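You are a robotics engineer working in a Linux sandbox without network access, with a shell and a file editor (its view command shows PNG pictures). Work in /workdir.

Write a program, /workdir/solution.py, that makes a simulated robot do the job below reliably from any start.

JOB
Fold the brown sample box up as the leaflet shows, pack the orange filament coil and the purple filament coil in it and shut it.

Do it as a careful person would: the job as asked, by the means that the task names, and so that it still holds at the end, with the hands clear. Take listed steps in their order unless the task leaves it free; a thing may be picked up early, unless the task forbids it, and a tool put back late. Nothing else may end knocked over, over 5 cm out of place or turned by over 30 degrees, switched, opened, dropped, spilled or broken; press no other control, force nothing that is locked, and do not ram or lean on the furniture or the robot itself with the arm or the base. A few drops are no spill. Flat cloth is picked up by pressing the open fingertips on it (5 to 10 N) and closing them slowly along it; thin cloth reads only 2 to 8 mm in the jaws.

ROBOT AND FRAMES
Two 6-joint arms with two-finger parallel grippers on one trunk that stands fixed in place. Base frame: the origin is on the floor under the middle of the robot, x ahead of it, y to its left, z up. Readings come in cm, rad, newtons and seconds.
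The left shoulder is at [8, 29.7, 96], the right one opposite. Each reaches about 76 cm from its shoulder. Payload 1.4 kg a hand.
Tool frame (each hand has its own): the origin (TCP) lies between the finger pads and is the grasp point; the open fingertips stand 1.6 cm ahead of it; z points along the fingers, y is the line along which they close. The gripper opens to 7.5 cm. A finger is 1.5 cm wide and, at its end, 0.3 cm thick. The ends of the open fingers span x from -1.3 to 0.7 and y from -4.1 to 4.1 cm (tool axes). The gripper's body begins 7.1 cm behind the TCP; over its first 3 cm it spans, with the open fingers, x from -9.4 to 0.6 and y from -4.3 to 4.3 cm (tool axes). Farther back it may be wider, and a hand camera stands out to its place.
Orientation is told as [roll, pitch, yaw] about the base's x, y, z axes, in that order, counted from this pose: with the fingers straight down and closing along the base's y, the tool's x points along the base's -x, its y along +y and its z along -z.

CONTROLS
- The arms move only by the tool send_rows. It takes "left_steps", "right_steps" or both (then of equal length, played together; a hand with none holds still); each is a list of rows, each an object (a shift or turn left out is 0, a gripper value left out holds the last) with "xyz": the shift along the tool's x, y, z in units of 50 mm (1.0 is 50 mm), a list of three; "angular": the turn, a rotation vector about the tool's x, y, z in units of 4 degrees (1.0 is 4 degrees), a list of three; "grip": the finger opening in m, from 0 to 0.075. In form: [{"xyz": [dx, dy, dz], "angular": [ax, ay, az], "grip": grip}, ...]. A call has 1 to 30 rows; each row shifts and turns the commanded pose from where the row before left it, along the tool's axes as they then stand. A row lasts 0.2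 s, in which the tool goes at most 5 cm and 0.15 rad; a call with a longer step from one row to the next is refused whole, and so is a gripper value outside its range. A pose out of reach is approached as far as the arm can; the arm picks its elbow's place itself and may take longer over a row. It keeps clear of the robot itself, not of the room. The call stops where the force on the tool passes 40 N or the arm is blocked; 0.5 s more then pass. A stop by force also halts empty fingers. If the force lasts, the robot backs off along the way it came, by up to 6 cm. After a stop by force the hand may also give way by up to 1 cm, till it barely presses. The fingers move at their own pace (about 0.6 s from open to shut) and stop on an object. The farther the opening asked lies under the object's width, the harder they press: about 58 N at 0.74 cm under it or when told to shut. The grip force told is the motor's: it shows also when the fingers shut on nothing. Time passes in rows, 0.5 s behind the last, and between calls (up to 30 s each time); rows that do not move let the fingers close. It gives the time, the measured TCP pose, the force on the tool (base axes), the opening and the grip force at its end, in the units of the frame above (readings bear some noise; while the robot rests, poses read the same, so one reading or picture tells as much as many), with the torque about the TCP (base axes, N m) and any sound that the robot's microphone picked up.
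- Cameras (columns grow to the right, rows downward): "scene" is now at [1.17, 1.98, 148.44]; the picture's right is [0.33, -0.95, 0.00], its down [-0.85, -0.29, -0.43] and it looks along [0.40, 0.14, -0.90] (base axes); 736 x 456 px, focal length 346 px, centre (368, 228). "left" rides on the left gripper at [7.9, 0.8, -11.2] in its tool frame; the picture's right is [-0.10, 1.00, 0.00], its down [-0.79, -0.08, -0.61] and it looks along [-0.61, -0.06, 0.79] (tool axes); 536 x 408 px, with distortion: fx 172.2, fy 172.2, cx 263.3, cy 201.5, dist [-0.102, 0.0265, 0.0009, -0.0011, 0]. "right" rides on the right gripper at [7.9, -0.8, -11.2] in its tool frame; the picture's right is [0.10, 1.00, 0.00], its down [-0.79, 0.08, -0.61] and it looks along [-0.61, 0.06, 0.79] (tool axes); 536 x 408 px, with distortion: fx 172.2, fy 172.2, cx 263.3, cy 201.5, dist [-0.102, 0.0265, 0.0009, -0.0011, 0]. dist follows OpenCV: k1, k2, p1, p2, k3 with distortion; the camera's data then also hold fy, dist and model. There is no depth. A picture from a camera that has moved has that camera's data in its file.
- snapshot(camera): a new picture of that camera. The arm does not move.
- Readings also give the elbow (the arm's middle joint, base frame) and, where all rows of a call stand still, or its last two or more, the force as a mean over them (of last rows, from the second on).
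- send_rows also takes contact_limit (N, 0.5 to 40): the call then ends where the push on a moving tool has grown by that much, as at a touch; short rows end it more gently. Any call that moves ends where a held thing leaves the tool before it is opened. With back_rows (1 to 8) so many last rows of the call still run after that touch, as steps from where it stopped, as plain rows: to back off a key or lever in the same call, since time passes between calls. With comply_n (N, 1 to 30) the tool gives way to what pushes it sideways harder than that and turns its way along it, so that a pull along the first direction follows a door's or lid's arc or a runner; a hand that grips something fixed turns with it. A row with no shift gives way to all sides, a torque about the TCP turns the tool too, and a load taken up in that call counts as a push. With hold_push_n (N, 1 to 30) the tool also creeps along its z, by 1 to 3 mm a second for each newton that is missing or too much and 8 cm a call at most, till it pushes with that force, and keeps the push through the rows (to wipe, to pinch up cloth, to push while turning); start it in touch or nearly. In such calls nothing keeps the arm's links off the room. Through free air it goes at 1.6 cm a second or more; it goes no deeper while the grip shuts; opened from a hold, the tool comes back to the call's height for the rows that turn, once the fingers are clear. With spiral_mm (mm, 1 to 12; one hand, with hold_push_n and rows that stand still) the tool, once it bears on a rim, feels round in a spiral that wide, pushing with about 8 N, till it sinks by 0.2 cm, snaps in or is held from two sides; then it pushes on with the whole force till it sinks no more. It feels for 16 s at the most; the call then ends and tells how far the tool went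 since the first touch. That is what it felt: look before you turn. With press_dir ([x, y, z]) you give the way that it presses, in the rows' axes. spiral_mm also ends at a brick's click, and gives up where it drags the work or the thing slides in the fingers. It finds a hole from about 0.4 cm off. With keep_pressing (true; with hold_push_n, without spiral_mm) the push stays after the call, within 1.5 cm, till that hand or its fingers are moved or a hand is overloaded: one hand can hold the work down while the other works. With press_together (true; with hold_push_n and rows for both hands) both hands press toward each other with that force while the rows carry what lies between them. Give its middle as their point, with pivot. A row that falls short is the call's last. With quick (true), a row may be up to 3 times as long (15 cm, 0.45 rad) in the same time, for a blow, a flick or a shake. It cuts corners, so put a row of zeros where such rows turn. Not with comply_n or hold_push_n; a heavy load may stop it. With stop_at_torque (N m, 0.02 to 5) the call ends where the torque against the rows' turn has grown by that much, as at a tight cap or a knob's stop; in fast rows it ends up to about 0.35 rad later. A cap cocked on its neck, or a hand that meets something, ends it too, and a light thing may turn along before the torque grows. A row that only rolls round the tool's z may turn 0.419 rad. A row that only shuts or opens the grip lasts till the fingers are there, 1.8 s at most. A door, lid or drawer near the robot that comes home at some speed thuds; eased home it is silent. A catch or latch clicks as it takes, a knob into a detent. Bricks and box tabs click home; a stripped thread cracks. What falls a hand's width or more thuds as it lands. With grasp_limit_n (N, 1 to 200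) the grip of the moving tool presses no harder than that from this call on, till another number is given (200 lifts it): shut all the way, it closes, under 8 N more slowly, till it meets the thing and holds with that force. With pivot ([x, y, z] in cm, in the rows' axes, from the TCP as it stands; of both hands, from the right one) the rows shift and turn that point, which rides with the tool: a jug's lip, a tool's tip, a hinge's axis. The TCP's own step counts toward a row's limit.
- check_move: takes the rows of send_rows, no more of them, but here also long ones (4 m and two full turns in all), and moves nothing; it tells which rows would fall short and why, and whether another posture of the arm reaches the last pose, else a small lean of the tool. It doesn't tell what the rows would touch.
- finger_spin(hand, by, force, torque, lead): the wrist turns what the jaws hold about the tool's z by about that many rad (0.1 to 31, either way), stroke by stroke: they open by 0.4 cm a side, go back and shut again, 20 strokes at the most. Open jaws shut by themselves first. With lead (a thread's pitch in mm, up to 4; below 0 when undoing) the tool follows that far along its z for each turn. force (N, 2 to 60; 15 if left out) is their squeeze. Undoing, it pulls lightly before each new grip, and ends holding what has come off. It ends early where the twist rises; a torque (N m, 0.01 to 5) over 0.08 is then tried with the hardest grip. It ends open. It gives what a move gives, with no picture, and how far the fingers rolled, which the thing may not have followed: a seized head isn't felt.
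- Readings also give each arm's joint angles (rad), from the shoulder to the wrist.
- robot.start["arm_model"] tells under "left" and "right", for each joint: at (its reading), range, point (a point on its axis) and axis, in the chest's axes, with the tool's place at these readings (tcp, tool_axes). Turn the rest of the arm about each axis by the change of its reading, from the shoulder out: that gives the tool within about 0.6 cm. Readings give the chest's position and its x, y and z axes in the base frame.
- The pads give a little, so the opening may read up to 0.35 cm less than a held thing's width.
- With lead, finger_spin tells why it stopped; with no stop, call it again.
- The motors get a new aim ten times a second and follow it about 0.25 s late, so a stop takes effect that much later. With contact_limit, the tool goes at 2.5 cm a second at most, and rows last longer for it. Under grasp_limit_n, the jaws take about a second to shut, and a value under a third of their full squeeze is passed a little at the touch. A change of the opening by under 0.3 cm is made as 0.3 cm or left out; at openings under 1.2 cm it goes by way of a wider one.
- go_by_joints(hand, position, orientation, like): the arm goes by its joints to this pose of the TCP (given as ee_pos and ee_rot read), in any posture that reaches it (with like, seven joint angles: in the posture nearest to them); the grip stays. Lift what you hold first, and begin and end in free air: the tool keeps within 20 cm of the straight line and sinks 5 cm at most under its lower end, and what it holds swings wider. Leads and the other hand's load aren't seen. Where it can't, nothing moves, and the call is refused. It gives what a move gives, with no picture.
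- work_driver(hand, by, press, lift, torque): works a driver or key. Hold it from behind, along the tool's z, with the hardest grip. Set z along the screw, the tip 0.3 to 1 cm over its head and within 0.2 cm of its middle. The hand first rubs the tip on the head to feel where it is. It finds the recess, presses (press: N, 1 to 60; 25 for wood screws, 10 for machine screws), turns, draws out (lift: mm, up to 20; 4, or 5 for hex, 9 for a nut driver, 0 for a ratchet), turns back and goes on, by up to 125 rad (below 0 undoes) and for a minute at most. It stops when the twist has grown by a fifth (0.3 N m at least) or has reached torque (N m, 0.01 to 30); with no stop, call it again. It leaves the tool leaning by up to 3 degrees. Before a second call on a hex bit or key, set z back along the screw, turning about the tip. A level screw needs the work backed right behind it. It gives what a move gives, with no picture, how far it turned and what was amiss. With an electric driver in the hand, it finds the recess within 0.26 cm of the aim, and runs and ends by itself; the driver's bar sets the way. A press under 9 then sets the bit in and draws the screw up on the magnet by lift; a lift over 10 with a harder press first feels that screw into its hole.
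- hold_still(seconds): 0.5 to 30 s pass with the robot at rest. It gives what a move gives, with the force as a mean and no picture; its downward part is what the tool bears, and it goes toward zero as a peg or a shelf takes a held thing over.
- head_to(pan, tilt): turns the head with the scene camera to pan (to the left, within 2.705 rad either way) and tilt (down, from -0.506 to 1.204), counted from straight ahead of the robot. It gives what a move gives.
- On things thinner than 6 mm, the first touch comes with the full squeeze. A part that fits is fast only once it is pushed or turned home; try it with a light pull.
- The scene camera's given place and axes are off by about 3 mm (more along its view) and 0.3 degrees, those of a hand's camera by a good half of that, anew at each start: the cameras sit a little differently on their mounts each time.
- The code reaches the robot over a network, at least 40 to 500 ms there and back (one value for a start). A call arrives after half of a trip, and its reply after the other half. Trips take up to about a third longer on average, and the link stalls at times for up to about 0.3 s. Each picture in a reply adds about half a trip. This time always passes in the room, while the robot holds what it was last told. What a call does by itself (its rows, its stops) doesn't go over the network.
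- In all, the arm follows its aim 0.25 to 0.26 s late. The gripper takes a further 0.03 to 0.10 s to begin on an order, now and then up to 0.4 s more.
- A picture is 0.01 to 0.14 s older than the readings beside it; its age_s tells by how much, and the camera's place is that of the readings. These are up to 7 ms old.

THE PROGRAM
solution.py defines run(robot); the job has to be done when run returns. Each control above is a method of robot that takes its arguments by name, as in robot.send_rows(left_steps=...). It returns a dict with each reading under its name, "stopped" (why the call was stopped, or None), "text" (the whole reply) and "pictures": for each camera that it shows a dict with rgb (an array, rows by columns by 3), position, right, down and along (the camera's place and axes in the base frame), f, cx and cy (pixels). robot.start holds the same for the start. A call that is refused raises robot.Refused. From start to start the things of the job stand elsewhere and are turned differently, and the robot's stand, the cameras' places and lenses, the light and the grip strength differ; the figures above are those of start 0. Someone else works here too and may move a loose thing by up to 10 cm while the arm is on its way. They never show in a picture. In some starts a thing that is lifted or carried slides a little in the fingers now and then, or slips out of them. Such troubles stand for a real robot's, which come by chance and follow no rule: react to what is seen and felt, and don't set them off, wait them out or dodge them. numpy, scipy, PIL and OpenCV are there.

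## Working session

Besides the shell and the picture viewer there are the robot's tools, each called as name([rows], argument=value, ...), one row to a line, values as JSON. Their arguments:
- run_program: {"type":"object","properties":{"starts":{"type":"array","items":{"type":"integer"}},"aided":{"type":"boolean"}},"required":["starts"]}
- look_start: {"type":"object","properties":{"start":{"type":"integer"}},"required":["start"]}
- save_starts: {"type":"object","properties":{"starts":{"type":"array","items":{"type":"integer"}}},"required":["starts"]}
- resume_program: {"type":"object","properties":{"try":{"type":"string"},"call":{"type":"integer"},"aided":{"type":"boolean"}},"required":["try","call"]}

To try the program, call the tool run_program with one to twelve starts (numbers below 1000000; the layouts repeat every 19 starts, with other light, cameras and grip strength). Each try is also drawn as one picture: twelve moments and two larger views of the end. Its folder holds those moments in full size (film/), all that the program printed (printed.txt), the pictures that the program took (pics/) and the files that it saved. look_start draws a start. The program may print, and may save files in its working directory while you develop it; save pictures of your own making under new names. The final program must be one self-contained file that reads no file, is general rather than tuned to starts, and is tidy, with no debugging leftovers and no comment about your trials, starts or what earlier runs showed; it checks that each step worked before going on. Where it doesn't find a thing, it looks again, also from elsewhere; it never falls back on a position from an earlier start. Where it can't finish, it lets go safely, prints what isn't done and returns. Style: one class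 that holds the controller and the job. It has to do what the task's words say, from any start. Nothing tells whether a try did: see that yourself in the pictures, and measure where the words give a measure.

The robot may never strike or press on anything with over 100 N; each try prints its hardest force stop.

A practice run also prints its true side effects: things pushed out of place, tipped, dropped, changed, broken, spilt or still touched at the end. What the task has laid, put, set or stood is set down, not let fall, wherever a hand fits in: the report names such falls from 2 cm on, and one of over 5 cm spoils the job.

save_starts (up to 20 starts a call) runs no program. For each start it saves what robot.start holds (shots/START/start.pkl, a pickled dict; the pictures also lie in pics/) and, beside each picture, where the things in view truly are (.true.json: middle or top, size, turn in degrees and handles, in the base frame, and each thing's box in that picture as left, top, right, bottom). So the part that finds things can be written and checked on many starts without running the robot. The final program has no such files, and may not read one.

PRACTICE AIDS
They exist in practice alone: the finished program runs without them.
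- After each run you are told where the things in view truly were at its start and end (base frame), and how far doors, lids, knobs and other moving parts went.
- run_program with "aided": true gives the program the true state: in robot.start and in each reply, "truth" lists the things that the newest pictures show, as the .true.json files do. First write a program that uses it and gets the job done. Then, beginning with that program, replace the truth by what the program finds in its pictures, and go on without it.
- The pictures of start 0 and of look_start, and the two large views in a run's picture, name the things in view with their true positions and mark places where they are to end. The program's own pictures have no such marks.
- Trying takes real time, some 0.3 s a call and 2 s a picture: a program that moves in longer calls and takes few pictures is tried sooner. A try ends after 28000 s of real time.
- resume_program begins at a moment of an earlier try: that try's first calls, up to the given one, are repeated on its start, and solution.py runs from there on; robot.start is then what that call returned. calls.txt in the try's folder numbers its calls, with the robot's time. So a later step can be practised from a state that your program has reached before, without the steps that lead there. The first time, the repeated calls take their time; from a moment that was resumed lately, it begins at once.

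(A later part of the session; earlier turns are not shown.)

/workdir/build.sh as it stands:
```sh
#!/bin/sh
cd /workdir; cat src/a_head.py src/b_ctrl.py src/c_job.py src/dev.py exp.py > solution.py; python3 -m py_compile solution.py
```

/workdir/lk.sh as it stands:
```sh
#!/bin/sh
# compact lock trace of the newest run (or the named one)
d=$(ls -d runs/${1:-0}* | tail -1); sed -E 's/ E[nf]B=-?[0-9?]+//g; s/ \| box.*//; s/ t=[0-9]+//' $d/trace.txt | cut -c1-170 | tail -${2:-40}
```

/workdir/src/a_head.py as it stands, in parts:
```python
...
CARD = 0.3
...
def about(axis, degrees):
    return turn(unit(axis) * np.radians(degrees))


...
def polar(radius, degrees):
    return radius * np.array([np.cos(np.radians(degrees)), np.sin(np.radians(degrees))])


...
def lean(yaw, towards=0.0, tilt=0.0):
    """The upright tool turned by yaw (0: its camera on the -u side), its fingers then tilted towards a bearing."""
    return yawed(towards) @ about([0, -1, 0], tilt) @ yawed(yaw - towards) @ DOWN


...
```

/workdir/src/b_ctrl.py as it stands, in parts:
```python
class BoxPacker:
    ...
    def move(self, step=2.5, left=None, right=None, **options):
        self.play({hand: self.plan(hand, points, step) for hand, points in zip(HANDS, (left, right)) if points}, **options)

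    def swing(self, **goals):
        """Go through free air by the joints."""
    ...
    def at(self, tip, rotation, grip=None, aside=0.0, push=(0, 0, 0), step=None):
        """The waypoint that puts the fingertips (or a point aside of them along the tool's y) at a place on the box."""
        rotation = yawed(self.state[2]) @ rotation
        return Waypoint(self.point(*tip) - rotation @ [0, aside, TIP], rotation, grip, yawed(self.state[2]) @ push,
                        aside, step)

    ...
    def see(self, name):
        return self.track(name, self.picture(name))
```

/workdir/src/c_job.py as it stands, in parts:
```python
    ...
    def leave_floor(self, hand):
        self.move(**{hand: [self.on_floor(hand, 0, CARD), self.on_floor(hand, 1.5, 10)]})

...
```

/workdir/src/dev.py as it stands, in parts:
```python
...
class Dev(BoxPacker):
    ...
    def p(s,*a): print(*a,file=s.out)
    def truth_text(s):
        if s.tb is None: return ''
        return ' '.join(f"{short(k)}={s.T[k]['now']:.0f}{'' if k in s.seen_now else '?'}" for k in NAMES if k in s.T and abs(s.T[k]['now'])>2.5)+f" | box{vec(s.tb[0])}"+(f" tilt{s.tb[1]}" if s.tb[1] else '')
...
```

```bash
cd /workdir; for s in 12 31 50; do python3 tr.py 034_start$s 20 90 s | grep -v ",[0-9.]*) d.*g[67].[05] *$"; echo; done
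```

```text
TEXT stopped in row 9 (left hand): the force on the tool passed its limit at 40 N (the readings are from after the stop); CMD=MEAS
#21 L(-7.6,3.0,0.3) d(0,0,0) F(-1,0,4) g5.2
#26 L(-7.3,3.0,0.3) d(0.6,-0.2,-0.5) F(-6,2,21) g5.0 Sn=70
#27 L(-6.7,3.0,5.5) d(-0.4,0,-0.1) F(4,-1,-1) g7.5 Sn=32 box(37.6,15.7,-1.8)
#29 L(-7.5,3.0,4.7) d(0.1,-0.2,0.2) F(-5,1,4) g0.2 Sn=87
clamped (-7.7,2.8,5.0) (-7.5,2.8,5.0) grip 26.4 T (-0.11,-0.26,0.08)
#30 L(-4.5,3.0,3.5) d(1.0,-0.3,-1.0) F(-8,0,13) g0.6 Sn=136 box(38.0,15.4,-1.4)
#31 L(-3.1,3.0,2.1) d(0.2,-0.4,-0.5) F(-8,1,24) g0.8 Sn=143 EnF=-10 EnB=-10
#32 L(-2.3,3.0,0.6) d(-0.1,-0.4,0.4) F(-7,-2,27) g1.2 Sn=148 EnF=-24 EnB=-25
laid (-3.3,2.6,1.7) (-2.3,2.6,1.0) grip 8.4 T (0.12,0.34,-0.02)
#34 L(-4.4,3.0,7.3) d(-0.4,0.3,0.2) F(0,1,-3) g6.0 Sn=87 EnF=-16 EnB=-16 box(39.2,15.7,-1.1)
#35 see l 0.57 err(-0.3,-0.1,-0.3) EnF:0/-16 EnB:0/-16
#41 L(7.3,3.0,0.3) d(-0.9,0.2,-0.5) F(3,0,19) g5.2 Sf=48 box(38.8,15.7,-1.1)
#42 L(6.7,3.0,5.5) d(0.5,-0.1,0) F(-8,2,1) g7.5 Sf=18
#45 L(7.3,3.0,0.3) d(-1.0,0.2,-0.6) F(1,0,21) g5.0 Sf=68
#46 L(6.7,3.0,5.5) d(0.4,-0.1,-0.1) F(-7,2,-1) g7.5 Sf=32
#48 L(7.5,3.0,4.7) d(0.2,-0.1,0) F(7,0,2) g0.4 Sf=84 box(38.2,16.1,-2.4)
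clamped (7.7,2.9,4.7) (8.1,2.9,4.7) grip 12.8 T (0.03,0.25,-0.07)
#49 L(4.5,3.0,3.6) d(-1.2,0.1,-0.8) F(0,1,13) g0.4 Sf=136
TEXT stopped in row 6 (left hand): the arm was blocked (hand on something outside); CMD=MEAS
#50 L(3.4,3.1,2.3) d(0,0,0) F(0,0,3) g0.6 EfF=-9 EfB=-9
#51 L(3.6,3.1,10.9) d(-0.3,0.3,-1.0) F(-1,1,-3) g7.5 Sf=76 EfF=0 EfB=0 box(36.6,16.4,-2.2)
#54 L(7.5,3.0,4.7) d(0.5,-0.4,-0.4) F(8,-2,1) g0.2 Sf=90 box(37.0,16.4,-2.9)
clamped (8.0,2.6,4.3) (8.2,2.6,4.3) grip 51.1 T (0.15,0.09,-0.05)
#55 L(4.5,3.0,3.6) d(-0.9,0.2,-0.8) F(0,1,12) g0.2 Sf=129 box(35.6,16.8,-2.2)
TEXT stopped in row 6 (left hand): the arm was blocked (hand on something outside); CMD=MEAS
#56 L(3.3,3.3,2.2) d(0,0,0) F(-1,-1,4) g0.6 Sf=136 EfF=-6 EfB=-6
#57 L(3.5,3.3,10.8) d(-0.3,0.2,-1.0) F(0,0,-4) g7.5 Sf=79 EfF=0 EfB=0 box(34.1,17.1,-2.5)
#60 L(7.5,3.0,4.7) d(-0.2,-0.1,-0.5) F(7,-1,0) g0.2 Sf=89 box(33.6,17.3,-3.1)
clamped (7.3,2.9,4.2) (7.6,2.9,4.2) grip 51.4 T (0.10,0.10,-0.01)
#61 L(4.5,3.0,3.6) d(-1.2,0.2,-0.8) F(-1,2,14) g0.2 Sf=129 box(32.7,17.4,-2.5)
#62 L(3.3,3.0,2.2) d(-1.2,0.6,-1.1) F(2,2,25) g0.6 Sf=142 EfF=-8 EfB=-8
#63 L(2.5,3.0,0.6) d(-0.4,0.6,-0.3) F(2,1,23) g1.1 Sf=145 EfF=-19 EfB=-19
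laid (2.0,3.6,0.2) (2.8,3.6,1.0) grip 9.4 T (0.10,-0.32,-0.07)
#65 L(4.4,3.0,7.3) d(-0.4,0,-0.2) F(0,-1,-2) g6.0 Sf=86 EfF=-9 EfB=-9 box(32.4,16.9,-2.7)
#66 see l 0.54 err(0.1,0.0,0.2) EfF:0/-9 EfB:0/-9
#67 L(7.5,3.0,4.7) d(-0.4,-0.1,-0.4) F(3,-1,0) g0.2 Sf=89 box(31.8,16.8,-3.1)
clamped (7.1,2.9,4.4) (7.3,2.9,4.4) grip 50.7 T (0.09,-0.06,0.02)
#68 L(4.5,3.0,3.6) d(-1.2,0.3,-0.8) F(-3,2,16) g0.2 Sf=129 box(31.1,17.3,-2.5)
#69 L(3.3,3.0,2.2) d(-1.4,0.8,-1.2) F(3,2,21) g0.8 Sf=145 EfF=-17 EfB=-18
#70 L(2.5,3.0,0.6) d(-0.8,0.8,0) F(2,0,22) g1.0 Sf=149 EfF=-28 EfB=-28
laid (1.6,3.8,0.5) (2.4,3.8,1.2) grip 7.7 T (0.13,-0.31,-0.01)
#72 L(4.4,3.0,7.3) d(-0.4,0,0) F(-1,0,-3) g6.0 Sf=86 EfF=-15 EfB=-16 box(30.6,17.0,-3.1)
#73 see l 0.54 err(0.3,0.0,0.2) EfF:-9/-15 EfB:-9/-16

#21 L(-7.3,3.0,0.3) d(0.4,-0.2,-0.4) F(-6,0,22) g4.9 Sn=71
#22 L(-6.7,3.0,5.5) d(-0.4,0.1,0) F(3,-1,-1) g7.5 Sn=33
#24 L(-7.5,3.0,4.3) d(-0.7,0,0) F(-5,0,3) g0.5 Sn=82
clamped (-8.6,3.0,4.3) (-8.1,3.0,4.3) grip 8.3 T (0.02,-0.23,0.07)
#25 L(-4.7,3.0,3.2) d(2.4,-0.9,-2.7) F(-7,1,6) g0.5 Sn=116 box(42.2,14.6,-2.2)
#26 L(-3.3,3.0,1.8) d(1.4,-0.9,-1.8) F(-10,1,21) g0.8
#27 L(-2.4,3.0,0.4) d(0.5,-0.9,-0.4) F(-10,-1,25) g1.3 Sn=112
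laid (-3.0,2.2,0.7) (-1.9,2.1,0) grip 0.2 T (0.13,-0.17,-0.09)
#29 L(-4.4,3.0,7.3) d(0.1,0.1,0.2) F(1,1,-3) g6.0 Sn=64 box(40.4,15.6,-3.3)
#31 L(-7.5,3.0,4.3) d(-0.6,0.3,-0.2) F(-5,1,1) g0.2 Sn=90
clamped (-8.3,3.3,4.2) (-8.1,3.3,4.2) grip 33.2 T (-0.03,-0.10,0.08)
#32 L(-4.6,3.0,3.2) d(1.6,-0.8,-2.4) F(-8,1,5) g0.7 Sn=113 box(44.2,14.8,-2.4)
#33 L(-3.1,3.0,1.8) d(0.5,-0.8,-1.7) F(-10,1,20) g1.0
#34 L(-2.3,3.0,0.4) d(-0.3,-0.8,-0.3) F(-8,0,24) g1.4
laid (-3.8,2.2,0.8) (-2.6,2.2,0.1) grip 0.1 T (0.16,-0.14,-0.06)
#36 L(-4.4,3.0,7.3) d(-0.2,0.1,0.1) F(1,1,-3) g6.0 Sn=64 box(42.3,15.5,-3.8)
TEXT stopped in row 23 (left hand): the arm was blocked (hand on something outside); CMD=MEAS
#43 L(7.0,3.0,0.3) d(0,0,0) F(-1,0,2) g5.2 Sf=48
#44 L(9.1,3.0,10.8) d(-0.4,0.2,-0.9) F(0,0,-3) g7.5 Sf=20 box(41.8,15.6,-3.8)
TEXT stopped in row 23 (left hand): the arm was blocked (hand on something outside); CMD=MEAS
#48 L(7.0,2.7,0.3) d(0,0,0) F(-2,1,3) g4.8 Sf=70
#49 L(9.0,2.7,10.8) d(-0.4,0.2,-0.9) F(0,0,-3) g7.5 Sf=33
#52 L(7.5,3.0,4.4) d(0.9,-0.5,0.4) F(9,-2,4) g0.5 Sf=80
clamped (8.4,2.5,4.8) (8.8,2.5,4.8) grip 12.4 T (0.04,0.23,-0.07)
#53 L(4.8,3.0,3.2) d(-0.6,-0.2,-0.3) F(-2,1,16) g0.2 Sf=130
TEXT stopped in row 6 (left hand): the arm was blocked (hand on something outside); CMD=MEAS
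#54 L(3.9,2.9,2.2) d(0,0,0) F(0,0,3) g0.7 Sf=136 EfF=-5 EfB=-5
#55 L(4.2,2.9,10.9) d(-0.5,0.3,-1.2) F(0,0,-4) g7.5 Sf=74 EfF=0 EfB=0 box(40.1,16.1,-4.0)
#58 L(7.5,3.0,4.4) d(0.5,-0.3,-0.3) F(8,-2,1) g0.2 Sf=90 box(40.7,16.1,-4.9)
clamped (8.0,2.7,4.0) (8.2,2.7,4.0) grip 51.2 T (0.13,0.05,-0.03)
#59 L(4.8,3.0,3.2) d(-1.0,0.1,-0.7) F(0,2,12) g0.2 Sf=129 box(39.3,16.4,-4.0)
TEXT stopped in row 6 (left hand): the arm was blocked (hand on something outside); CMD=MEAS
#60 L(3.5,3.2,1.9) d(0,0,0) F(0,0,3) g0.7 Sf=136 EfF=-3 EfB=-4
#61 L(3.8,3.2,10.8) d(-0.5,0.3,-1.0) F(1,0,-4) g7.5 Sf=78 EfF=0 EfB=0 box(38.4,16.6,-4.0)
#64 L(7.5,3.0,4.3) d(0.2,-0.2,-0.6) F(7,-1,-1) g0.2 Sf=90
clamped (7.8,2.8,3.7) (8.0,2.8,3.7) grip 50.9 T (0.14,0.09,0.03)
#65 L(4.8,3.0,3.2) d(-1.3,0.2,-1.0) F(0,2,13) g0.2 Sf=129 box(37.0,16.9,-3.8)
TEXT stopped in row 6 (left hand): the arm was blocked (hand on something outside); CMD=MEAS
#66 L(3.4,3.1,1.5) d(0,0,0) F(1,1,3) g0.7 Sf=135
#67 L(3.7,3.1,10.8) d(-0.4,0.2,-0.9) F(0,1,-4) g7.5 Sf=80 box(36.2,17.0,-3.6)
#70 L(7.5,3.0,4.3) d(0,-0.2,-0.5) F(6,-1,0) g0.2 Sf=89
clamped (7.5,2.8,3.8) (7.7,2.8,3.8) grip 50.4 T (0.11,0.07,-0.03)
#71 L(4.8,3.0,3.2) d(-1.1,0.2,-0.8) F(3,0,10) g0.2 Sf=129 box(35.1,17.3,-3.3)
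TEXT stopped in row 6 (left hand): the arm was blocked (hand on something outside); CMD=MEAS
#72 L(3.5,3.2,1.7) d(0,0,0) F(0,0,3) g0.7 Sf=135 EfF=-3 EfB=-3
#73 L(3.8,3.2,10.8) d(-0.8,0.4,-1.1) F(1,0,-4) g7.5 Sf=81 EfF=0 EfB=0 box(34.1,17.5,-3.6)
#76 L(7.5,3.0,4.3) d(0,-0.2,-0.4) F(6,-2,0) g0.2 Sf=89
clamped (7.5,2.8,3.9) (7.7,2.8,3.9) grip 50.8 T (0.15,0.09,-0.03)
#77 L(4.8,3.0,3.2) d(-1.1,0.2,-0.8) F(-1,0,13) g0.2 Sf=129 box(33.1,17.8,-3.1)
TEXT stopped in row 6 (left hand): the arm was blocked (hand on something outside); CMD=MEAS
#78 L(3.6,3.2,1.7) d(0,0,0) F(0,0,3) g0.7 Sf=136 EfF=-4 EfB=-4
#79 L(3.9,3.2,10.8) d(-0.4,0.2,-0.6) F(0,2,-3) g7.5 Sf=82 EfF=0 EfB=0 box(32.3,17.9,-3.3)
#82 L(7.5,3.0,4.3) d(-0.4,-0.1,-0.7) F(6,-2,0) g0.2 Sf=89 box(31.8,18.0,-3.8)
clamped (7.1,2.9,3.6) (7.3,2.9,3.6) grip 51.1 T (0.11,0.06,0.04)
#83 L(4.8,3.0,3.2) d(-1.3,0.2,-0.9) F(-2,2,16) g0.2 Sf=128 box(30.7,18.2,-3.3)
#84 L(3.6,3.0,1.9) d(-1.2,0.8,-1.3) F(6,1,21) g0.8 Sf=141 EfF=-7 EfB=-7
#85 L(2.7,3.0,0.3) d(-0.6,0.7,-0.4) F(5,2,20) g1.4 EfF=-12 EfB=-13
laid (2.1,3.7,-0.1) (3.1,3.7,0.8) grip 8.0 T (0.15,-0.21,-0.09)
#87 L(4.4,3.0,7.3) d(-0.1,0,0) F(0,-2,-2) g6.0 Sf=85 EfF=-3 EfB=-3 box(31.3,17.6,-2.9)
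#89 L(7.5,3.0,4.3) d(-0.6,-0.1,-0.3) F(2,-1,0) g0.2 Sf=88 box(30.6,17.5,-3.1)
clamped (7.0,2.9,4.1) (7.2,2.9,4.1) grip 50.9 T (0.09,0.03,0.02)
#90 L(4.8,3.0,3.2) d(-1.2,0.2,-0.5) F(0,1,13) g0.2 Sf=128 box(30.2,17.8,-2.7)
TEXT left hand OOR: row 6 (row 6: the arm would meet the robot's body; short by 1.0 cm and 0.035 rad)

TEXT stopped in row 23 (left hand): the held thing left the tool; CMD=MEAS
#22 L(-7.3,3.0,0.3) d(0.6,-0.2,-0.4) F(-7,1,22) g4.5 Sn=72
#23 L(-6.7,3.0,5.5) d(0.1,-0.1,-0.5) F(4,-1,0) g7.5 Sn=36 box(37.2,15.9,-2.9)
#26 L(-7.5,3.0,3.9) d(-0.3,-0.1,0.5) F(-5,0,6) g0.3 Sn=88
clamped (-8.1,2.9,4.4) (-7.8,2.9,4.4) grip 10.4 T (0.01,-0.22,0.11)
#27 L(-5.1,3.0,2.9) d(0.9,-0.2,-0.3) F(-4,1,13) g0.4 Sn=135
#28 L(-3.7,3.0,1.5) d(0.6,-0.2,-0.3) F(-7,-1,25) g1.1 Sn=145 EnF=-15 EnB=-15
#29 L(-2.8,3.0,0.1) d(0.3,-0.2,0.5) F(-5,0,28) g1.6 Sn=148 EnF=-26 EnB=-26
laid (-3.7,2.8,1.6) (-2.5,2.8,0.6) grip 9.4 T (0.13,0.30,-0.05)
TEXT stopped in row 4 (left hand): the held thing left the tool; CMD=MEAS
#32 L(-4.4,3.0,7.3) d(0.3,0,-0.6) F(1,1,-3) g6.0 Sn=88 EnF=-22 EnB=-22 box(37.7,15.7,-2.4)
#34 see l 0.49 err(0.0,0.0,0.1) EnF:0/-22 EnB:0/-22
#40 L(7.3,3.0,0.3) d(-1.0,0,-0.5) F(0,-1,24) g5.0 Sf=47 box(37.3,15.8,-2.7)
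#41 L(6.7,3.0,5.5) d(0.4,-0.1,0) F(-7,1,0) g7.5 Sf=18
#44 L(7.3,3.0,0.3) d(-0.8,0,-0.5) F(1,1,21) g4.9 Sf=68
#45 L(6.7,3.0,5.5) d(0,0,0.2) F(-8,2,0) g7.5 Sf=31
#47 L(7.5,3.0,3.9) d(0.4,-0.3,0.5) F(6,-2,5) g0.3 Sf=84
clamped (7.8,2.7,4.5) (8.2,2.7,4.5) grip 16.3 T (0.02,0.27,-0.10)
#48 L(5.1,3.0,2.9) d(-1.2,0.2,-0.3) F(-8,0,20) g0.4 Sf=135
TEXT stopped in row 6 (left hand): the arm was blocked (hand on something outside); CMD=MEAS
#49 L(4.2,3.0,1.8) d(0,0,0) F(1,-1,2) g0.9 EfF=-5 EfB=-5
#50 L(4.5,3.0,10.9) d(-0.5,0.3,-0.8) F(0,0,-3) g7.5 Sf=75 EfF=0 EfB=0 box(36.6,16.1,-4.0)
#53 L(7.5,3.0,3.9) d(0.2,-0.3,-0.6) F(7,-1,0) g0.2 Sf=90
clamped (7.7,2.7,3.3) (8.0,2.7,3.3) grip 50.7 T (0.10,0.09,-0.06)
#54 L(5.1,3.0,2.9) d(-1.3,0.3,-0.9) F(-3,1,15) g0.2 Sf=128 box(35.3,16.4,-3.6)
TEXT stopped in row 6 (left hand): the arm was blocked (hand on something outside); CMD=MEAS
#55 L(3.7,3.3,1.3) d(0,0,0) F(0,0,3) g0.7 Sf=134
#56 L(4.0,3.3,10.8) d(-0.3,0.3,-0.5) F(0,0,-3) g7.5 Sf=78 box(34.5,16.6,-3.8)
#59 L(7.5,3.0,3.9) d(0.1,-0.2,-0.5) F(6,-1,1) g0.2 Sf=89
clamped (7.6,2.8,3.4) (7.8,2.8,3.4) grip 51.2 T (0.10,0.14,-0.04)
#60 L(5.1,3.0,2.9) d(-1.4,0.2,-0.8) F(-2,1,16) g0.2 Sf=128 box(33.2,16.8,-4.2)
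TEXT stopped in row 6 (left hand): the arm was blocked (hand on something outside); CMD=MEAS
#61 L(3.4,3.2,1.2) d(0,0,0) F(2,0,3) g0.9 Sf=135 EfF=-4 EfB=-4
#62 L(3.7,3.2,10.8) d(-0.4,0.4,-0.6) F(0,0,-3) g7.5 Sf=80 EfF=0 EfB=0 box(32.4,17.0,-4.4)
#65 L(7.5,3.0,3.9) d(-0.2,-0.1,-0.5) F(6,-2,-1) g0.2 Sf=89
clamped (7.4,2.9,3.4) (7.6,2.9,3.4) grip 51.0 T (0.12,0.07,-0.05)
#66 L(5.1,3.0,2.9) d(-1.3,0.2,-0.8) F(1,0,13) g0.2 Sf=129 box(31.2,17.1,-4.4)
#67 L(3.9,3.0,1.6) d(-1.1,0.6,-1.1) F(7,3,23) g0.8 Sf=141 EfF=-7 EfB=-7
#68 L(3.0,3.0,0.1) d(-0.5,0.6,-0.4) F(3,1,23) g1.5 EfF=-13 EfB=-14
laid (2.4,3.6,-0.3) (3.5,3.6,0.7) grip 8.3 T (0.14,-0.28,-0.12)
#70 L(4.4,3.0,7.3) d(-0.1,0,-0.1) F(-1,-1,-3) g6.0 Sf=85 EfF=-4 EfB=-4 box(31.3,16.6,-4.2)
#72 L(7.5,3.0,3.9) d(-0.5,-0.2,-0.4) F(0,-1,-0) g0.2 Sf=88 box(30.7,16.6,-4.2)
clamped (7.1,2.8,3.6) (7.3,2.8,3.6) grip 51.4 T (0.05,-0.02,-0.01)
#73 L(5.1,3.0,2.9) d(-1.1,0.2,-0.6) F(-2,1,15) g0.2 Sf=129
TEXT left hand OOR: row 6 (row 6: the arm would meet the robot's body; short by 0.5 cm and 0.017 rad)
#74 L(2.8,3.8,0.5) d(0,0,0) F(4,0,22) g0.8 Sf=143 EfF=-12 EfB=-13
TEXT stopped in row 2 (left hand): the force on the tool passed its limit at 40 N (the readings are from after the stop); CMD=MEAS
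#75 L(3.6,3.3,1.3) d(0,0,0) F(2,0,2) g2.4 Sf=134 EfF=-4 EfB=-4 box(30.3,16.9,-4.5)
#76 L(3.6,3.3,10.8) d(-0.2,0.2,-0.5) F(0,0,-3) g7.5 Sf=85 box(29.9,17.0,-4.5)
#79 L(7.5,3.0,3.9) d(-0.4,0.1,-0.5) F(3,0,1) g0.2 Sf=88 box(29.3,17.1,-5.1)
clamped (7.2,3.1,3.5) (7.4,3.1,3.5) grip 51.2 T (0.09,-0.01,0.01)
#80 L(5.1,3.0,2.9) d(-1.3,0.2,-0.7) F(-3,3,16) g0.2 Sf=129 box(28.7,17.1,-4.2)
TEXT left hand OOR: row 4 (row 4: the arm would meet the robot's body; short by 0.8 cm and 0.035 rad)
#81 L(2.9,3.6,1.0) d(0,0,0) F(4,1,18) g0.6 Sf=141 EfF=-9 EfB=-9
#82 L(3.2,3.6,10.8) d(0.5,-0.3,0.9) F(1,2,-4) g7.5 Sf=85 EfF=-4 EfB=-4 box(28.0,17.3,-4.7)
#85 L(7.5,3.0,3.9) d(-0.5,0.1,-0.5) F(3,-1,0) g0.2 Sf=88 box(27.3,17.4,-5.3)
clamped (7.1,3.1,3.4) (7.3,3.1,3.4) grip 50.4 T (0.07,0,0)
#86 L(5.1,3.0,2.9) d(-1.3,0.4,-0.8) F(-4,1,18) g0.2 Sf=129 box(26.6,17.5,-4.5)
TEXT left hand OOR: row 2 (row 2: the arm would meet the robot's body; short by 0.7 cm and 0.0 rad)
#87 L(3.2,3.6,1.3) d(0,0,0) F(1,0,10) g0.4 Sf=137
#88 L(3.5,3.6,10.8) d(0.6,-0.1,0.7) F(-1,0,-4) g7.5 EnF=-16 Sf=85 box(26.0,17.7,-3.6)
#90 see l 0.56 err(0.0,-0.1,0.3) EnF:-22/-16
```

```bash
cd /workdir && cp src/c_job.py c_job_034.py && cat > exp.py <<'EOF'
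RESUME=('033_start31',148)
def experiment(d):
    s=d; U=-4
    def straddle(outer, span, grip=None, push=(0, 0), step=None, pitch=-15):
        gap = np.hypot(*span)
        point = s.at((U, *outer), lean(0, 90, np.degrees(np.arctan2(span[1], span[0])))@about([0,1,0],pitch),
                        gap if grip is None else grip, -gap / 2, (0, *push), step)
        return point._replace(aside=0.0)
    def folding(angle,push):
        top = np.interp(angle, [75, 135, 170], [40, 50, 75])
        radius = np.interp(angle, [90, 135, 180], [3.6, 3.6, 3.8])
        tip = [-8.15, 5.96] + polar(0.68, 90 - top) + polar(radius, 90 - angle) + polar(CARD / 2, 180 - angle)
        outer = np.array([-8.45, np.interp(angle, [75, 135, 180], [4.3, 2.6, 2.3])])
        return straddle(outer, tip - outer, None, push, 0.5, np.interp(angle,[100,160],[-15,-32]))
    s.move(right=[straddle((-17, 1.3), polar(0.3, 55))])
    s.move(right=[straddle(outer, polar(gap, 55), None, (push, 0), 0.8) for outer, gap, push in
                     (((-12.6, 1.5), 0.3, 1), ((-11.8, 3), 2, 2), ((-10.3, 4), 4, 2), ((-8.7, 4.3), 6.5, 3))])
    for angle, push in ((75, (2, -1)), (95, (2, -3)), (115, (1, -7)), (135, (0, -10)),(150, (0, -12)), (165, (0, -12)), (178, (0, -12))):
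        s.move(right=[folding(angle, push)], sliding=True)
    s.leave_floor('left')
    R=lean(-90)
    s.swing(left=s.at((5.5,2,11),R,0))
    s.move(left=[s.at((5.5,-7.7,9),R,0)])
    s.see('left')
    s.move(left=[s.at((5.5,-7.7,6.8),R,0,step=.6)])
    s.move(left=[s.at((5.5,-7.7,6.2),R,0,push=(0,0,-5),step=.6)])
    for f in (12,18,24):
        s.move(left=[s.at((5.5,-7.7,6.2),R,0,push=(0,0,-f),step=.6)])
    s.move(right=[straddle((-8.35, 2.2), (1, 0), 0, (0, -14),pitch=-32)]*3, sliding=True, grasp_limit_n=15)
    s.now=s.robot.hold_still(seconds=1); s.p(s.truth_text())
    s.move(left=[s.at((5.5,-7.7,6.2),R,0),s.at((5.5,-7.7,9),R,0),s.at((5.5,4,12),R,0)])
    s.move(right=[straddle((-9.0, 2.3), (3, 0),pitch=-32)], grasp_limit_n=200)
    s.move(right=[straddle((-9.0, 9), (3, 0),pitch=-32)])
EOF
./build.sh
```

```text
(no output)
```

resume_program(try="033_start31", call=148, aided=true)

```text
start 31: the program ran to its end; ended at 392 s after 6 calls; force stops 0; side effects: sample box is still touched; sample box front is still touched; sample box inner is still touched; picture: runs/035_start31/film.png
truly, at the start (base frame, cm): brown sample box middle [36.4, 14.1, 74.2], turned -5.0 degrees; orange filament coil middle [32.3, -21.4, 74.8], turned 78.0 degrees; brown sample box inside top [36.4, 14.3, 74.3], turned -5.0 degrees; purple filament coil middle [61.8, -16.3, 74.8], turned -154.0 degrees; brown sample box left side middle [25.9, 15.0, 74.2], turned to -0.0 degrees (shut 90.0, open 0.0); brown sample box left front ear middle [25.0, 4.3, 74.2], turned to 0.0 degrees (shut 90.0, open 0.0); brown sample box front wall middle [35.5, 3.1, 74.2], turned to 0.0 degrees (shut 90.0, open 0.0); brown sample box left back ear middle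 [26.8, 25.7, 74.2], turned to -0.0 degrees (shut 90.0, open 0.0); brown sample box back wall middle [37.3, 25.2, 74.2], turned to -0.1 degrees (shut 90.0, open 0.0); brown sample box wall top middle [35.2, -0.1, 74.2], turned to -0.0 degrees (shut 90.0, open 0.0); brown sample box right side middle [46.9, 13.3, 74.2], turned to -0.0 degrees (shut 90.0, open 0.0); brown sample box inner wall middle [35.0, -3.3, 74.2], turned to -0.0 degrees (shut 90.0, open 0.0); brown sample box right front ear middle [46.0, 2.5, 74.2], turned to 0.0 degrees (shut 90.0, open 0.0); brown sample box right back ear middle [47.8, 24.0, 74.2], turned to -0.0 degrees (shut 90.0, open 0.0); brown sample box lid middle [38.2, 35.7, 74.2], turned to 0.0 degrees (shut 90.0, open 0.0); brown sample box left lid wing middle [28.8, 36.8, 74.2], turned to -0.0 degrees (shut 90.0, open 0.0)
truly, at the end (base frame, cm): brown sample box middle [38.9, 9.6, 74.1], turned 0.0 degrees; orange filament coil middle [32.3, -21.4, 74.8], turned 78.0 degrees; brown sample box inside top [38.9, 9.8, 74.3], turned 0.0 degrees; purple filament coil middle [61.8, -16.3, 74.8], turned -154.0 degrees; brown sample box left front ear middle [33.6, 2.7, 77.4], turned to 108.5 degrees (shut 90.0, open 0.0); brown sample box wall top middle [38.8, 1.9, 80.3], turned to 25.2 degrees (shut 90.0, open 0.0); brown sample box inner wall middle [38.8, 4.8, 80.1], turned to 71.8 degrees (shut 90.0, open 0.0); brown sample box front wall middle [38.8, 1.6, 77.1], turned to 92.5 degrees (shut 90.0, open 0.0); brown sample box right back ear middle [44.0, 17.8, 77.4], turned to 82.3 degrees (shut 90.0, open 0.0); brown sample box right side middle [46.9, 9.6, 77.0], turned to 82.6 degrees (shut 90.0, open 0.0); brown sample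 box back wall middle [38.9, 20.7, 74.1], turned to 0.1 degrees (shut 90.0, open 0.0); brown sample box left back ear middle [33.7, 18.0, 77.4], turned to 78.7 degrees (shut 90.0, open 0.0); brown sample box left side middle [30.8, 9.6, 77.0], turned to 82.2 degrees (shut 90.0, open 0.0); brown sample box right front ear middle [44.2, 2.9, 77.4], turned to 113.4 degrees (shut 90.0, open 0.0); brown sample box lid middle [38.9, 31.2, 74.2], turned to -0.1 degrees (shut 90.0, open 0.0); brown sample box right lid wing middle [48.4, 31.5, 74.2], turned to 0.2 degrees (shut 90.0, open 0.0)
truly, parts that move: brown sample box left side turns from 90 (shut) to 0 (open) degrees: -0 at the start, -0 to 141.8 on the way, 82.2 at the end; brown sample box left front ear turns from 90 (shut) to 0 (open) degrees: 0 at the start, -15.3 to 146.3 on the way, 108.5 at the end; brown sample box front wall turns from 90 (shut) to 0 (open) degrees: 0 at the start, -0.3 to 92.7 on the way, 92.5 at the end; brown sample box left back ear turns from 90 (shut) to 0 (open) degrees: -0 at the start, -14.5 to 146 on the way, 78.7 at the end; brown sample box back wall turns from 90 (shut) to 0 (open) degrees: -0.1 at the start, -0.4 to 0.5 on the way, 0.1 at the end; brown sample box wall top turns from 90 (shut) to 0 (open) degrees: -0 at the start, -0.6 to 112.5 on the way, 25.2 at the end; brown sample box right side turns from 90 (shut) to 0 (open) degrees: -0 at the start, -0 to 140.4 on the way, 82.6 at the end; brown sample box inner wall turns from 90 (shut) to 0 (open) degrees: -0 at the start, -0 to 96.7 on the way, 71.8 at the end
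EXCEPTION
```

```bash
cd /workdir; ./lk.sh 0 70
```

```text
RESUMED ('033_start31', 148) ee diff ['(0,0.01,0.01)', '(-0.01,0.03,0.01)']
#149 R(-4.1,-16.9,1.4) d(-1.6,-0.2,-0.4) F(2,0,-4) g0.2 front=25 top=51 inner=36 Sn=82 EnF=82 Sf=78 EfF=79
#150 R(-4.0,-6.8,7.0) d(-0.2,-0.4,-0.7) F(0,-5,-4) g6.5 front=77 top=51 inner=41 Sn=79 EnF=89 Sf=78 EfF=94
#151 R(-4.0,-6.4,5.9) d(-0.3,-0.2,-0.5) F(1,-2,-3) g5.4 front=83 top=49 inner=40 Sn=80 EnF=96 Sf=78 EfF=101
#152 R(-4.0,-6.3,5.0) d(-0.4,0.2,0.2) F(-3,-6,5) g5.2 front=90 top=46 inner=43 Sn=81 EnF=106 Sf=81 EfF=112
#153 R(-4.0,-6.4,4.1) d(-0.5,0.3,0.7) F(-1,-6,15) g4.7 front=93 top=36 inner=58 Sn=82 EnF=109 Sf=82 EfF=115
   TEXT right hand OOR: row 3 (row 3: the arm would meet the robot's body; short by 0.5 cm and 0.017 rad)
#154 R(-4.7,-6.2,4.7) d(0,0,0) F(0,-4,20) g4.4 front=93 top=25 inner=71 Sn=82 EnF=108 Sf=83 EfF=113
Traceback (most recent call last):
  File "solution.py", line 1051, in run
    try: experiment(d)
         ~~~~~~~~~~^^^
  File "solution.py", line 1072, in experiment
    s.move(right=[folding(angle, push)], sliding=True)
    ~~~~~~^^^^^^^^^^^^^^^^^^^^^^^^^^^^^^^^^^^^^^^^^^^^
  File "solution.py", line 451, in move
    self.play({hand: self.plan(hand, points, step) for hand, points in zip(HANDS, (left, right)) if points}, **options)
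    ~~~~~~~~~^^^^^^^^^^^^^^^^^^^^^^^^^^^^^^^^^^^^^^^^^^^^^^^^^^^^^^^^^^^^^^^^^^^^^^^^^^^^^^^^^^^^^^^^^^^^^^^^^^^^^^^^^^
  File "solution.py", line 1008, in play
    if ok: raise ok
           ^^^^^^^^
  File "solution.py", line 1001, in play
    try: BoxPacker.play(s,plans,**kw); ok=None
         ~~~~~~~~~~~~~~^^^^^^^^^^^^^^
  File "solution.py", line 440, in play
    raise Halted(stopped or "out of reach")
<run_path>.Halted: out of reach
```

```bash
cd /workdir && cat > exp.py <<'EOF'
RESUME=('033_start31',148)
def experiment(d):
    s=d; U=0
    def straddle(outer, span, grip=None, push=(0, 0), step=None, pitch=-10):
        gap = np.hypot(*span)
        point = s.at((U, *outer), lean(0, 90, np.degrees(np.arctan2(span[1], span[0])))@about([0,1,0],pitch),
                        gap if grip is None else grip, -gap / 2, (0, *push), step)
        return point._replace(aside=0.0)
    def two(outer,inner,push): return straddle(outer,np.subtract(inner,outer),None,push,0.4)
    s.move(right=[straddle((-17, 1.3), polar(0.3, 55))])
    s.move(right=[straddle(outer, polar(gap, 55), None, (push, 0), 0.8) for outer, gap, push in
                     (((-12.6, 1.5), 0.3, 1), ((-11.8, 3), 2, 2), ((-10.3, 4), 4, 2), ((-8.9, 4.3), 6.2, 3))])
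    for o,i,push in (((-8.7,4.3),(-5.2,7.0),(3,0)),((-8.7,4.3),(-5.0,6.0),(4,-10)),((-8.7,4.0),(-4.8,5.0),(4,-16)),((-8.7,3.6),(-4.8,4.0),(3,-18)),
                     ((-8.7,3.0),(-4.9,3.0),(1,-16)),((-8.5,2.5),(-5.4,2.5),(0,-14)),((-8.4,2.1),(-6.2,2.1),(0,-14)),((-8.4,1.7),(-6.9,1.7),(0,-14)),((-8.35,1.4),(-7.3,1.4),(0,-14))):
        s.move(right=[two(o,i,push)], sliding=True)
    s.move(right=[straddle((-8.35, 1.2), (1, 0), 0, (0, -20))]*3, sliding=True, grasp_limit_n=12)
    s.now=s.robot.hold_still(seconds=1); s.p(s.truth_text())
    s.move(right=[straddle((-9.0, 2.3), (3, 0))], grasp_limit_n=200)
    s.move(right=[straddle((-9.0, 9), (3, 0))])
EOF
./build.sh
```

```text
(no output)
```

resume_program(try="033_start31", call=148, aided=true)

```text
start 31: the program ran to its end; ended at 402 s after 12 calls; force stops 0; side effects: sample box is still touched; sample box front is still touched; sample box roll is still touched; sample box inner is still touched; picture: runs/036_start31/film.png
truly, at the start (base frame, cm): brown sample box middle [36.4, 14.1, 74.2], turned -5.0 degrees; orange filament coil middle [32.3, -21.4, 74.8], turned 78.0 degrees; brown sample box inside top [36.4, 14.3, 74.3], turned -5.0 degrees; purple filament coil middle [61.8, -16.3, 74.8], turned -154.0 degrees; brown sample box left side middle [25.9, 15.0, 74.2], turned to -0.0 degrees (shut 90.0, open 0.0); brown sample box left front ear middle [25.0, 4.3, 74.2], turned to 0.0 degrees (shut 90.0, open 0.0); brown sample box front wall middle [35.5, 3.1, 74.2], turned to 0.0 degrees (shut 90.0, open 0.0); brown sample box left back ear middle [26.8, 25.7, 74.2], turned to -0.0 degrees (shut 90.0, open 0.0); brown sample box back wall middle [37.3, 25.2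, 74.2], turned to -0.1 degrees (shut 90.0, open 0.0); brown sample box wall top middle [35.2, -0.1, 74.2], turned to -0.0 degrees (shut 90.0, open 0.0); brown sample box right side middle [46.9, 13.3, 74.2], turned to -0.0 degrees (shut 90.0, open 0.0); brown sample box inner wall middle [35.0, -3.3, 74.2], turned to -0.0 degrees (shut 90.0, open 0.0); brown sample box right front ear middle [46.0, 2.5, 74.2], turned to 0.0 degrees (shut 90.0, open 0.0); brown sample box right back ear middle [47.8, 24.0, 74.2], turned to -0.0 degrees (shut 90.0, open 0.0); brown sample box lid middle [38.2, 35.7, 74.2], turned to 0.0 degrees (shut 90.0, open 0.0); brown sample box left lid wing middle [28.8, 36.8, 74.2], turned to -0.0 degrees (shut 90.0, open 0.0)
truly, at the end (base frame, cm): brown sample box middle [38.9, 9.6, 74.1], turned 0.0 degrees; orange filament coil middle [32.3, -21.4, 74.8], turned 78.0 degrees; brown sample box inside top [38.9, 9.7, 74.3], turned 0.0 degrees; purple filament coil middle [61.8, -16.3, 74.8], turned -154.0 degrees; brown sample box wall top middle [38.9, 1.7, 80.3], turned to 22.9 degrees (shut 90.0, open 0.0); brown sample box inner wall middle [38.9, 4.5, 79.7], turned to 83.3 degrees (shut 90.0, open 0.0); brown sample box front wall middle [38.9, 1.5, 77.1], turned to 91.1 degrees (shut 90.0, open 0.0); brown sample box left front ear middle [33.8, 2.5, 77.3], turned to 104.3 degrees (shut 90.0, open 0.0); brown sample box right back ear middle [43.8, 17.8, 77.2], turned to 82.3 degrees (shut 90.0, open 0.0); brown sample box right front ear middle [43.9, 2.8, 77.2], turned to 110.2 degrees (shut 90.0, open 0.0); brown sample box right side middle [46.7, 9.6, 77.1], turned to 86.5 degrees (shut 90.0, open 0.0); brown sample box back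 wall middle [38.9, 20.7, 74.2], turned to 0.1 degrees (shut 90.0, open 0.0); brown sample box left back ear middle [33.8, 18.0, 77.3], turned to 78.7 degrees (shut 90.0, open 0.0); brown sample box left side middle [30.9, 9.6, 77.1], turned to 84.6 degrees (shut 90.0, open 0.0); brown sample box lid middle [38.9, 31.2, 74.2], turned to -0.2 degrees (shut 90.0, open 0.0); brown sample box right lid wing middle [48.3, 31.5, 74.2], turned to 0.2 degrees (shut 90.0, open 0.0)
truly, parts that move: brown sample box left side turns from 90 (shut) to 0 (open) degrees: -0 at the start, -0 to 84.6 on the way, 84.6 at the end; brown sample box left front ear turns from 90 (shut) to 0 (open) degrees: 0 at the start, 0 to 109.5 on the way, 104.3 at the end; brown sample box front wall turns from 90 (shut) to 0 (open) degrees: 0 at the start, 0 to 92.7 on the way, 91.1 at the end; brown sample box left back ear turns from 90 (shut) to 0 (open) degrees: -0 at the start, -0 to 78.7 on the way, 78.7 at the end; brown sample box back wall turns from 90 (shut) to 0 (open) degrees: -0.1 at the start, -0.1 to 0.2 on the way, 0.1 at the end; brown sample box wall top turns from 90 (shut) to 0 (open) degrees: -0 at the start, -0 to 52.4 on the way, 22.9 at the end; brown sample box right side turns from 90 (shut) to 0 (open) degrees: -0 at the start, -0 to 86.5 on the way, 86.5 at the end; brown sample box inner wall turns from 90 (shut) to 0 (open) degrees: -0 at the start, -0 to 93.4 on the way, 83.3 at the end
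EXCEPTION
```

```bash
cd /workdir; ./lk.sh 0 70
```

```text
RESUMED ('033_start31', 148) ee diff ['(0,0.01,0.01)', '(-0.01,0.03,0.01)']
#149 R(-0.1,-16.9,1.4) d(-0.9,-0.2,-0.3) F(4,0,-3) g0.2 front=25 top=51 inner=36 Sn=82 EnF=82 Sf=78 EfF=79
#150 R(0,-7.1,6.8) d(-0.5,-0.4,-0.8) F(0,-4,-4) g6.2 front=74 top=52 inner=41 Sn=80 EnF=87 Sf=78 EfF=92
#151 R(0,-6.9,5.7) d(-0.5,0,-0.2) F(0,-3,-3) g4.4 front=86 top=48 inner=41 Sn=80 EnF=99 Sf=79 EfF=105
#152 R(0,-6.8,5.2) d(-0.7,0.5,-0.1) F(-4,-4,10) g4.1 front=93 top=45 inner=46 Sn=82 EnF=110 Sf=82 EfF=117
#153 R(0,-6.7,4.5) d(-0.7,0.3,0.7) F(-2,-8,19) g4.1 front=93 top=44 inner=47 Sn=82 EnF=110 Sf=83 EfF=117
#154 R(0,-6.7,3.8) d(-0.7,0.4,1.6) F(-2,-8,25) g4.0 front=92 top=44 inner=50 Sn=83 EnF=109 Sf=84 EfF=117
#155 R(0,-6.8,3.0) d(-0.7,0.5,2.5) F(-2,-6,27) g3.7 front=92 top=43 inner=52 Sn=83 EnF=109 Sf=84 EfF=117
#156 R(0,-7.0,2.5) d(-0.7,0.5,2.8) F(2,0,26) g3.4 front=92 top=34 inner=64 Sn=84 EnF=108 Sf=84 EfF=115
#157 R(0,-7.3,2.1) d(-0.6,0.5,3.2) F(0,0,28) g2.8 front=92 top=23 inner=79 Sn=84 EnF=106 Sf=85 EfF=113
#158 R(0,-7.7,1.7) d(-0.6,0.7,3.6) F(0,-1,28) g2.5 front=92 top=14 inner=90 Sn=84 EnF=104 Sf=85 EfF=110
#159 R(0,-7.8,1.4) d(-0.5,0.7,3.9) F(-1,0,29) g2.3 front=91 top=12 inner=93 Sn=84 EnF=104 Sf=86 EfF=109
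   TEXT stopped in row 4 (right hand): the arm was blocked (hand on something outside); CMD=MEAS
#160 R(-0.4,-6.9,5.9) d(0,0,0) F(-1,-2,6) g2.3 front=91 top=22 inner=84 Sn=85 EnF=104 Sf=86 EfF=110
Traceback (most recent call last):
  File "solution.py", line 1051, in run
    try: experiment(d)
         ~~~~~~~~~~^^^
  File "solution.py", line 1069, in experiment
    s.move(right=[straddle((-8.35, 1.2), (1, 0), 0, (0, -20))]*3, sliding=True, grasp_limit_n=12)
    ~~~~~~^^^^^^^^^^^^^^^^^^^^^^^^^^^^^^^^^^^^^^^^^^^^^^^^^^^^^^^^^^^^^^^^^^^^^^^^^^^^^^^^^^^^^^^
  File "solution.py", line 451, in move
    self.play({hand: self.plan(hand, points, step) for hand, points in zip(HANDS, (left, right)) if points}, **options)
    ~~~~~~~~~^^^^^^^^^^^^^^^^^^^^^^^^^^^^^^^^^^^^^^^^^^^^^^^^^^^^^^^^^^^^^^^^^^^^^^^^^^^^^^^^^^^^^^^^^^^^^^^^^^^^^^^^^^
  File "solution.py", line 1008, in play
    if ok: raise ok
           ^^^^^^^^
  File "solution.py", line 1001, in play
    try: BoxPacker.play(s,plans,**kw); ok=None
         ~~~~~~~~~~~~~~^^^^^^^^^^^^^^
  File "solution.py", line 440, in play
    raise Halted(stopped or "out of reach")
<run_path>.Halted: stopped in row 4 (right hand): the arm was blocked (hand on something outside); the commanded pose is now the measured one
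```

```bash
cd /workdir && cat > exp.py <<'EOF'
RESUME=('033_start31',148)
def experiment(d):
    s=d; U=0
    def straddle(outer, span, grip=None, push=(0, 0), step=None, pitch=-10):
        gap = np.hypot(*span)
        point = s.at((U, *outer), lean(0, 90, np.degrees(np.arctan2(span[1], span[0])))@about([0,1,0],pitch),
                        gap if grip is None else grip, -gap / 2, (0, *push), step)
        return point._replace(aside=0.0)
    def two(outer,inner,push): return straddle(outer,np.subtract(inner,outer),None,push,0.4)
    def ears(w,gap,press=0,step=None): return s.at((0,8.45,w),lean(-90,-90,15),gap,0,(0,0,-press),step)
    s.leave_floor('left')
    s.swing(left=ears(10,7.5)); s.see('left')
    s.move(left=[ears(7.2,7.5),ears(6.2,7.5,0,.5),ears(6.2,7.5,8,.5)])
    s.move(left=[ears(6.0,6.8,12,.2),ears(5.7,5.8,14,.2)],sliding=True)
    s.move(left=[ears(5.6,5.4,18,.2)],sliding=True)
    s.move(right=[straddle((-17, 1.3), polar(0.3, 55))])
    for outer, gap, push in (((-12.6, 1.5), 0.3, 1), ((-11.5, 2.5), 2, 2), ((-10.0, 3.6), 4, 2), ((-8.9, 4.3), 6.2, 3)):
        s.move(right=[straddle(outer, polar(gap, 55), None, (push, 0), 0.8)])
    for o,i,push in (((-8.7,4.3),(-5.2,7.0),(2,0)),((-8.7,4.3),(-5.2,6.0),(2,-8)),((-8.7,4.0),(-5.2,5.0),(1,-12)),((-8.7,3.6),(-5.2,4.0),(0,-14)),
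                     ((-8.7,3.0),(-5.3,3.0),(0,-14)),((-8.5,2.5),(-5.7,2.5),(0,-14)),((-8.4,2.1),(-6.3,2.1),(0,-14)),((-8.4,1.7),(-6.9,1.7),(0,-14)),((-8.35,1.4),(-7.3,1.4),(0,-14))):
        s.move(right=[two(o,i,push)], sliding=True)
    s.move(right=[straddle((-8.35, 1.2), (1, 0), 0, (0, -18))]*3, sliding=True, grasp_limit_n=12)
    s.now=s.robot.hold_still(seconds=1); s.p(s.truth_text())
    s.move(right=[straddle((-9.0, 2.3), (3, 0))], grasp_limit_n=200)
    s.move(right=[straddle((-9.0, 9), (3, 0))])
    s.move(left=[ears(5.7,5.8),ears(10,5.8)])
EOF
./build.sh
```

```text
(no output)
```

resume_program(try="033_start31", call=148, aided=true)

```text
start 31: the program ran to its end; ended at 424 s after 25 calls; force stops 0; side effects: sample box roll is still touched; picture: runs/037_start31/film.png
truly, at the start (base frame, cm): brown sample box middle [36.4, 14.1, 74.2], turned -5.0 degrees; orange filament coil middle [32.3, -21.4, 74.8], turned 78.0 degrees; brown sample box inside top [36.4, 14.3, 74.3], turned -5.0 degrees; purple filament coil middle [61.8, -16.3, 74.8], turned -154.0 degrees; brown sample box left side middle [25.9, 15.0, 74.2], turned to -0.0 degrees (shut 90.0, open 0.0); brown sample box left front ear middle [25.0, 4.3, 74.2], turned to 0.0 degrees (shut 90.0, open 0.0); brown sample box front wall middle [35.5, 3.1, 74.2], turned to 0.0 degrees (shut 90.0, open 0.0); brown sample box left back ear middle [26.8, 25.7, 74.2], turned to -0.0 degrees (shut 90.0, open 0.0); brown sample box back wall middle [37.3, 25.2, 74.2], turned to -0.1 degrees (shut 90.0, open 0.0); brown sample box wall top middle [35.2, -0.1, 74.2], turned to -0.0 degrees (shut 90.0, open 0.0); brown sample box right side middle [46.9, 13.3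, 74.2], turned to -0.0 degrees (shut 90.0, open 0.0); brown sample box inner wall middle [35.0, -3.3, 74.2], turned to -0.0 degrees (shut 90.0, open 0.0); brown sample box right front ear middle [46.0, 2.5, 74.2], turned to 0.0 degrees (shut 90.0, open 0.0); brown sample box right back ear middle [47.8, 24.0, 74.2], turned to -0.0 degrees (shut 90.0, open 0.0); brown sample box lid middle [38.2, 35.7, 74.2], turned to 0.0 degrees (shut 90.0, open 0.0); brown sample box left lid wing middle [28.8, 36.8, 74.2], turned to -0.0 degrees (shut 90.0, open 0.0)
truly, at the end (base frame, cm): brown sample box middle [39.3, 14.9, 79.0], turned 2.0 degrees; orange filament coil middle [32.3, -21.4, 74.8], turned 78.0 degrees; brown sample box inside top [39.3, 15.1, 79.0], turned 2.0 degrees; purple filament coil middle [61.8, -16.3, 74.8], turned -154.0 degrees; brown sample box front wall middle [39.6, 6.8, 86.4], turned to 21.4 degrees (shut 90.0, open 0.0); brown sample box wall top middle [39.6, 5.4, 89.2], turned to 50.0 degrees (shut 90.0, open 0.0); brown sample box inner wall middle [39.5, 7.8, 91.1], turned to 36.0 degrees (shut 90.0, open 0.0); brown sample box left side middle [30.5, 16.3, 81.2], turned to 66.2 degrees (shut 90.0, open 0.0); brown sample box right side middle [47.6, 16.8, 81.3], turned to 76.6 degrees (shut 90.0, open 0.0); brown sample box left front ear middle [33.1, 9.7, 87.4], turned to 64.7 degrees (shut 90.0, open 0.0); brown sample box right front ear middle [45.2, 9.8, 87.2], turned to 64.9 degrees (shut 90.0, open 0.0); brown sample box right back ear middle [44.6, 23.8, 76.9], turned to 81.1 degrees (shut 90.0, open 0.0); brown sample box left back ear middle [32.9, 24.0, 76.9], turned to 73.1 degrees (shut 90.0, open 0.0); brown sample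 box back wall middle [39.1, 24.4, 74.1], turned to 36.7 degrees (shut 90.0, open 0.0); brown sample box lid middle [38.8, 34.9, 74.1], turned to -0.0 degrees (shut 90.0, open 0.0); brown sample box left lid wing middle [29.4, 35.0, 74.2], turned to 0.4 degrees (shut 90.0, open 0.0)
truly, parts that move: brown sample box left side turns from 90 (shut) to 0 (open) degrees: -0 at the start, -0 to 89.9 on the way, 66.2 at the end; brown sample box left front ear turns from 90 (shut) to 0 (open) degrees: 0 at the start, 0 to 83.4 on the way, 64.7 at the end; brown sample box front wall turns from 90 (shut) to 0 (open) degrees: 0 at the start, 0 to 33.5 on the way, 21.4 at the end; brown sample box left back ear turns from 90 (shut) to 0 (open) degrees: -0 at the start, -0 to 78.7 on the way, 73.1 at the end; brown sample box back wall turns from 90 (shut) to 0 (open) degrees: -0.1 at the start, -0.1 to 63 on the way, 36.7 at the end; brown sample box wall top turns from 90 (shut) to 0 (open) degrees: -0 at the start, -0 to 64.4 on the way, 50 at the end; brown sample box right side turns from 90 (shut) to 0 (open) degrees: -0 at the start, -0 to 89.7 on the way, 76.6 at the end; brown sample box inner wall turns from 90 (shut) to 0 (open) degrees: -0 at the start, -0 to 48.2 on the way, 36 at the end
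```

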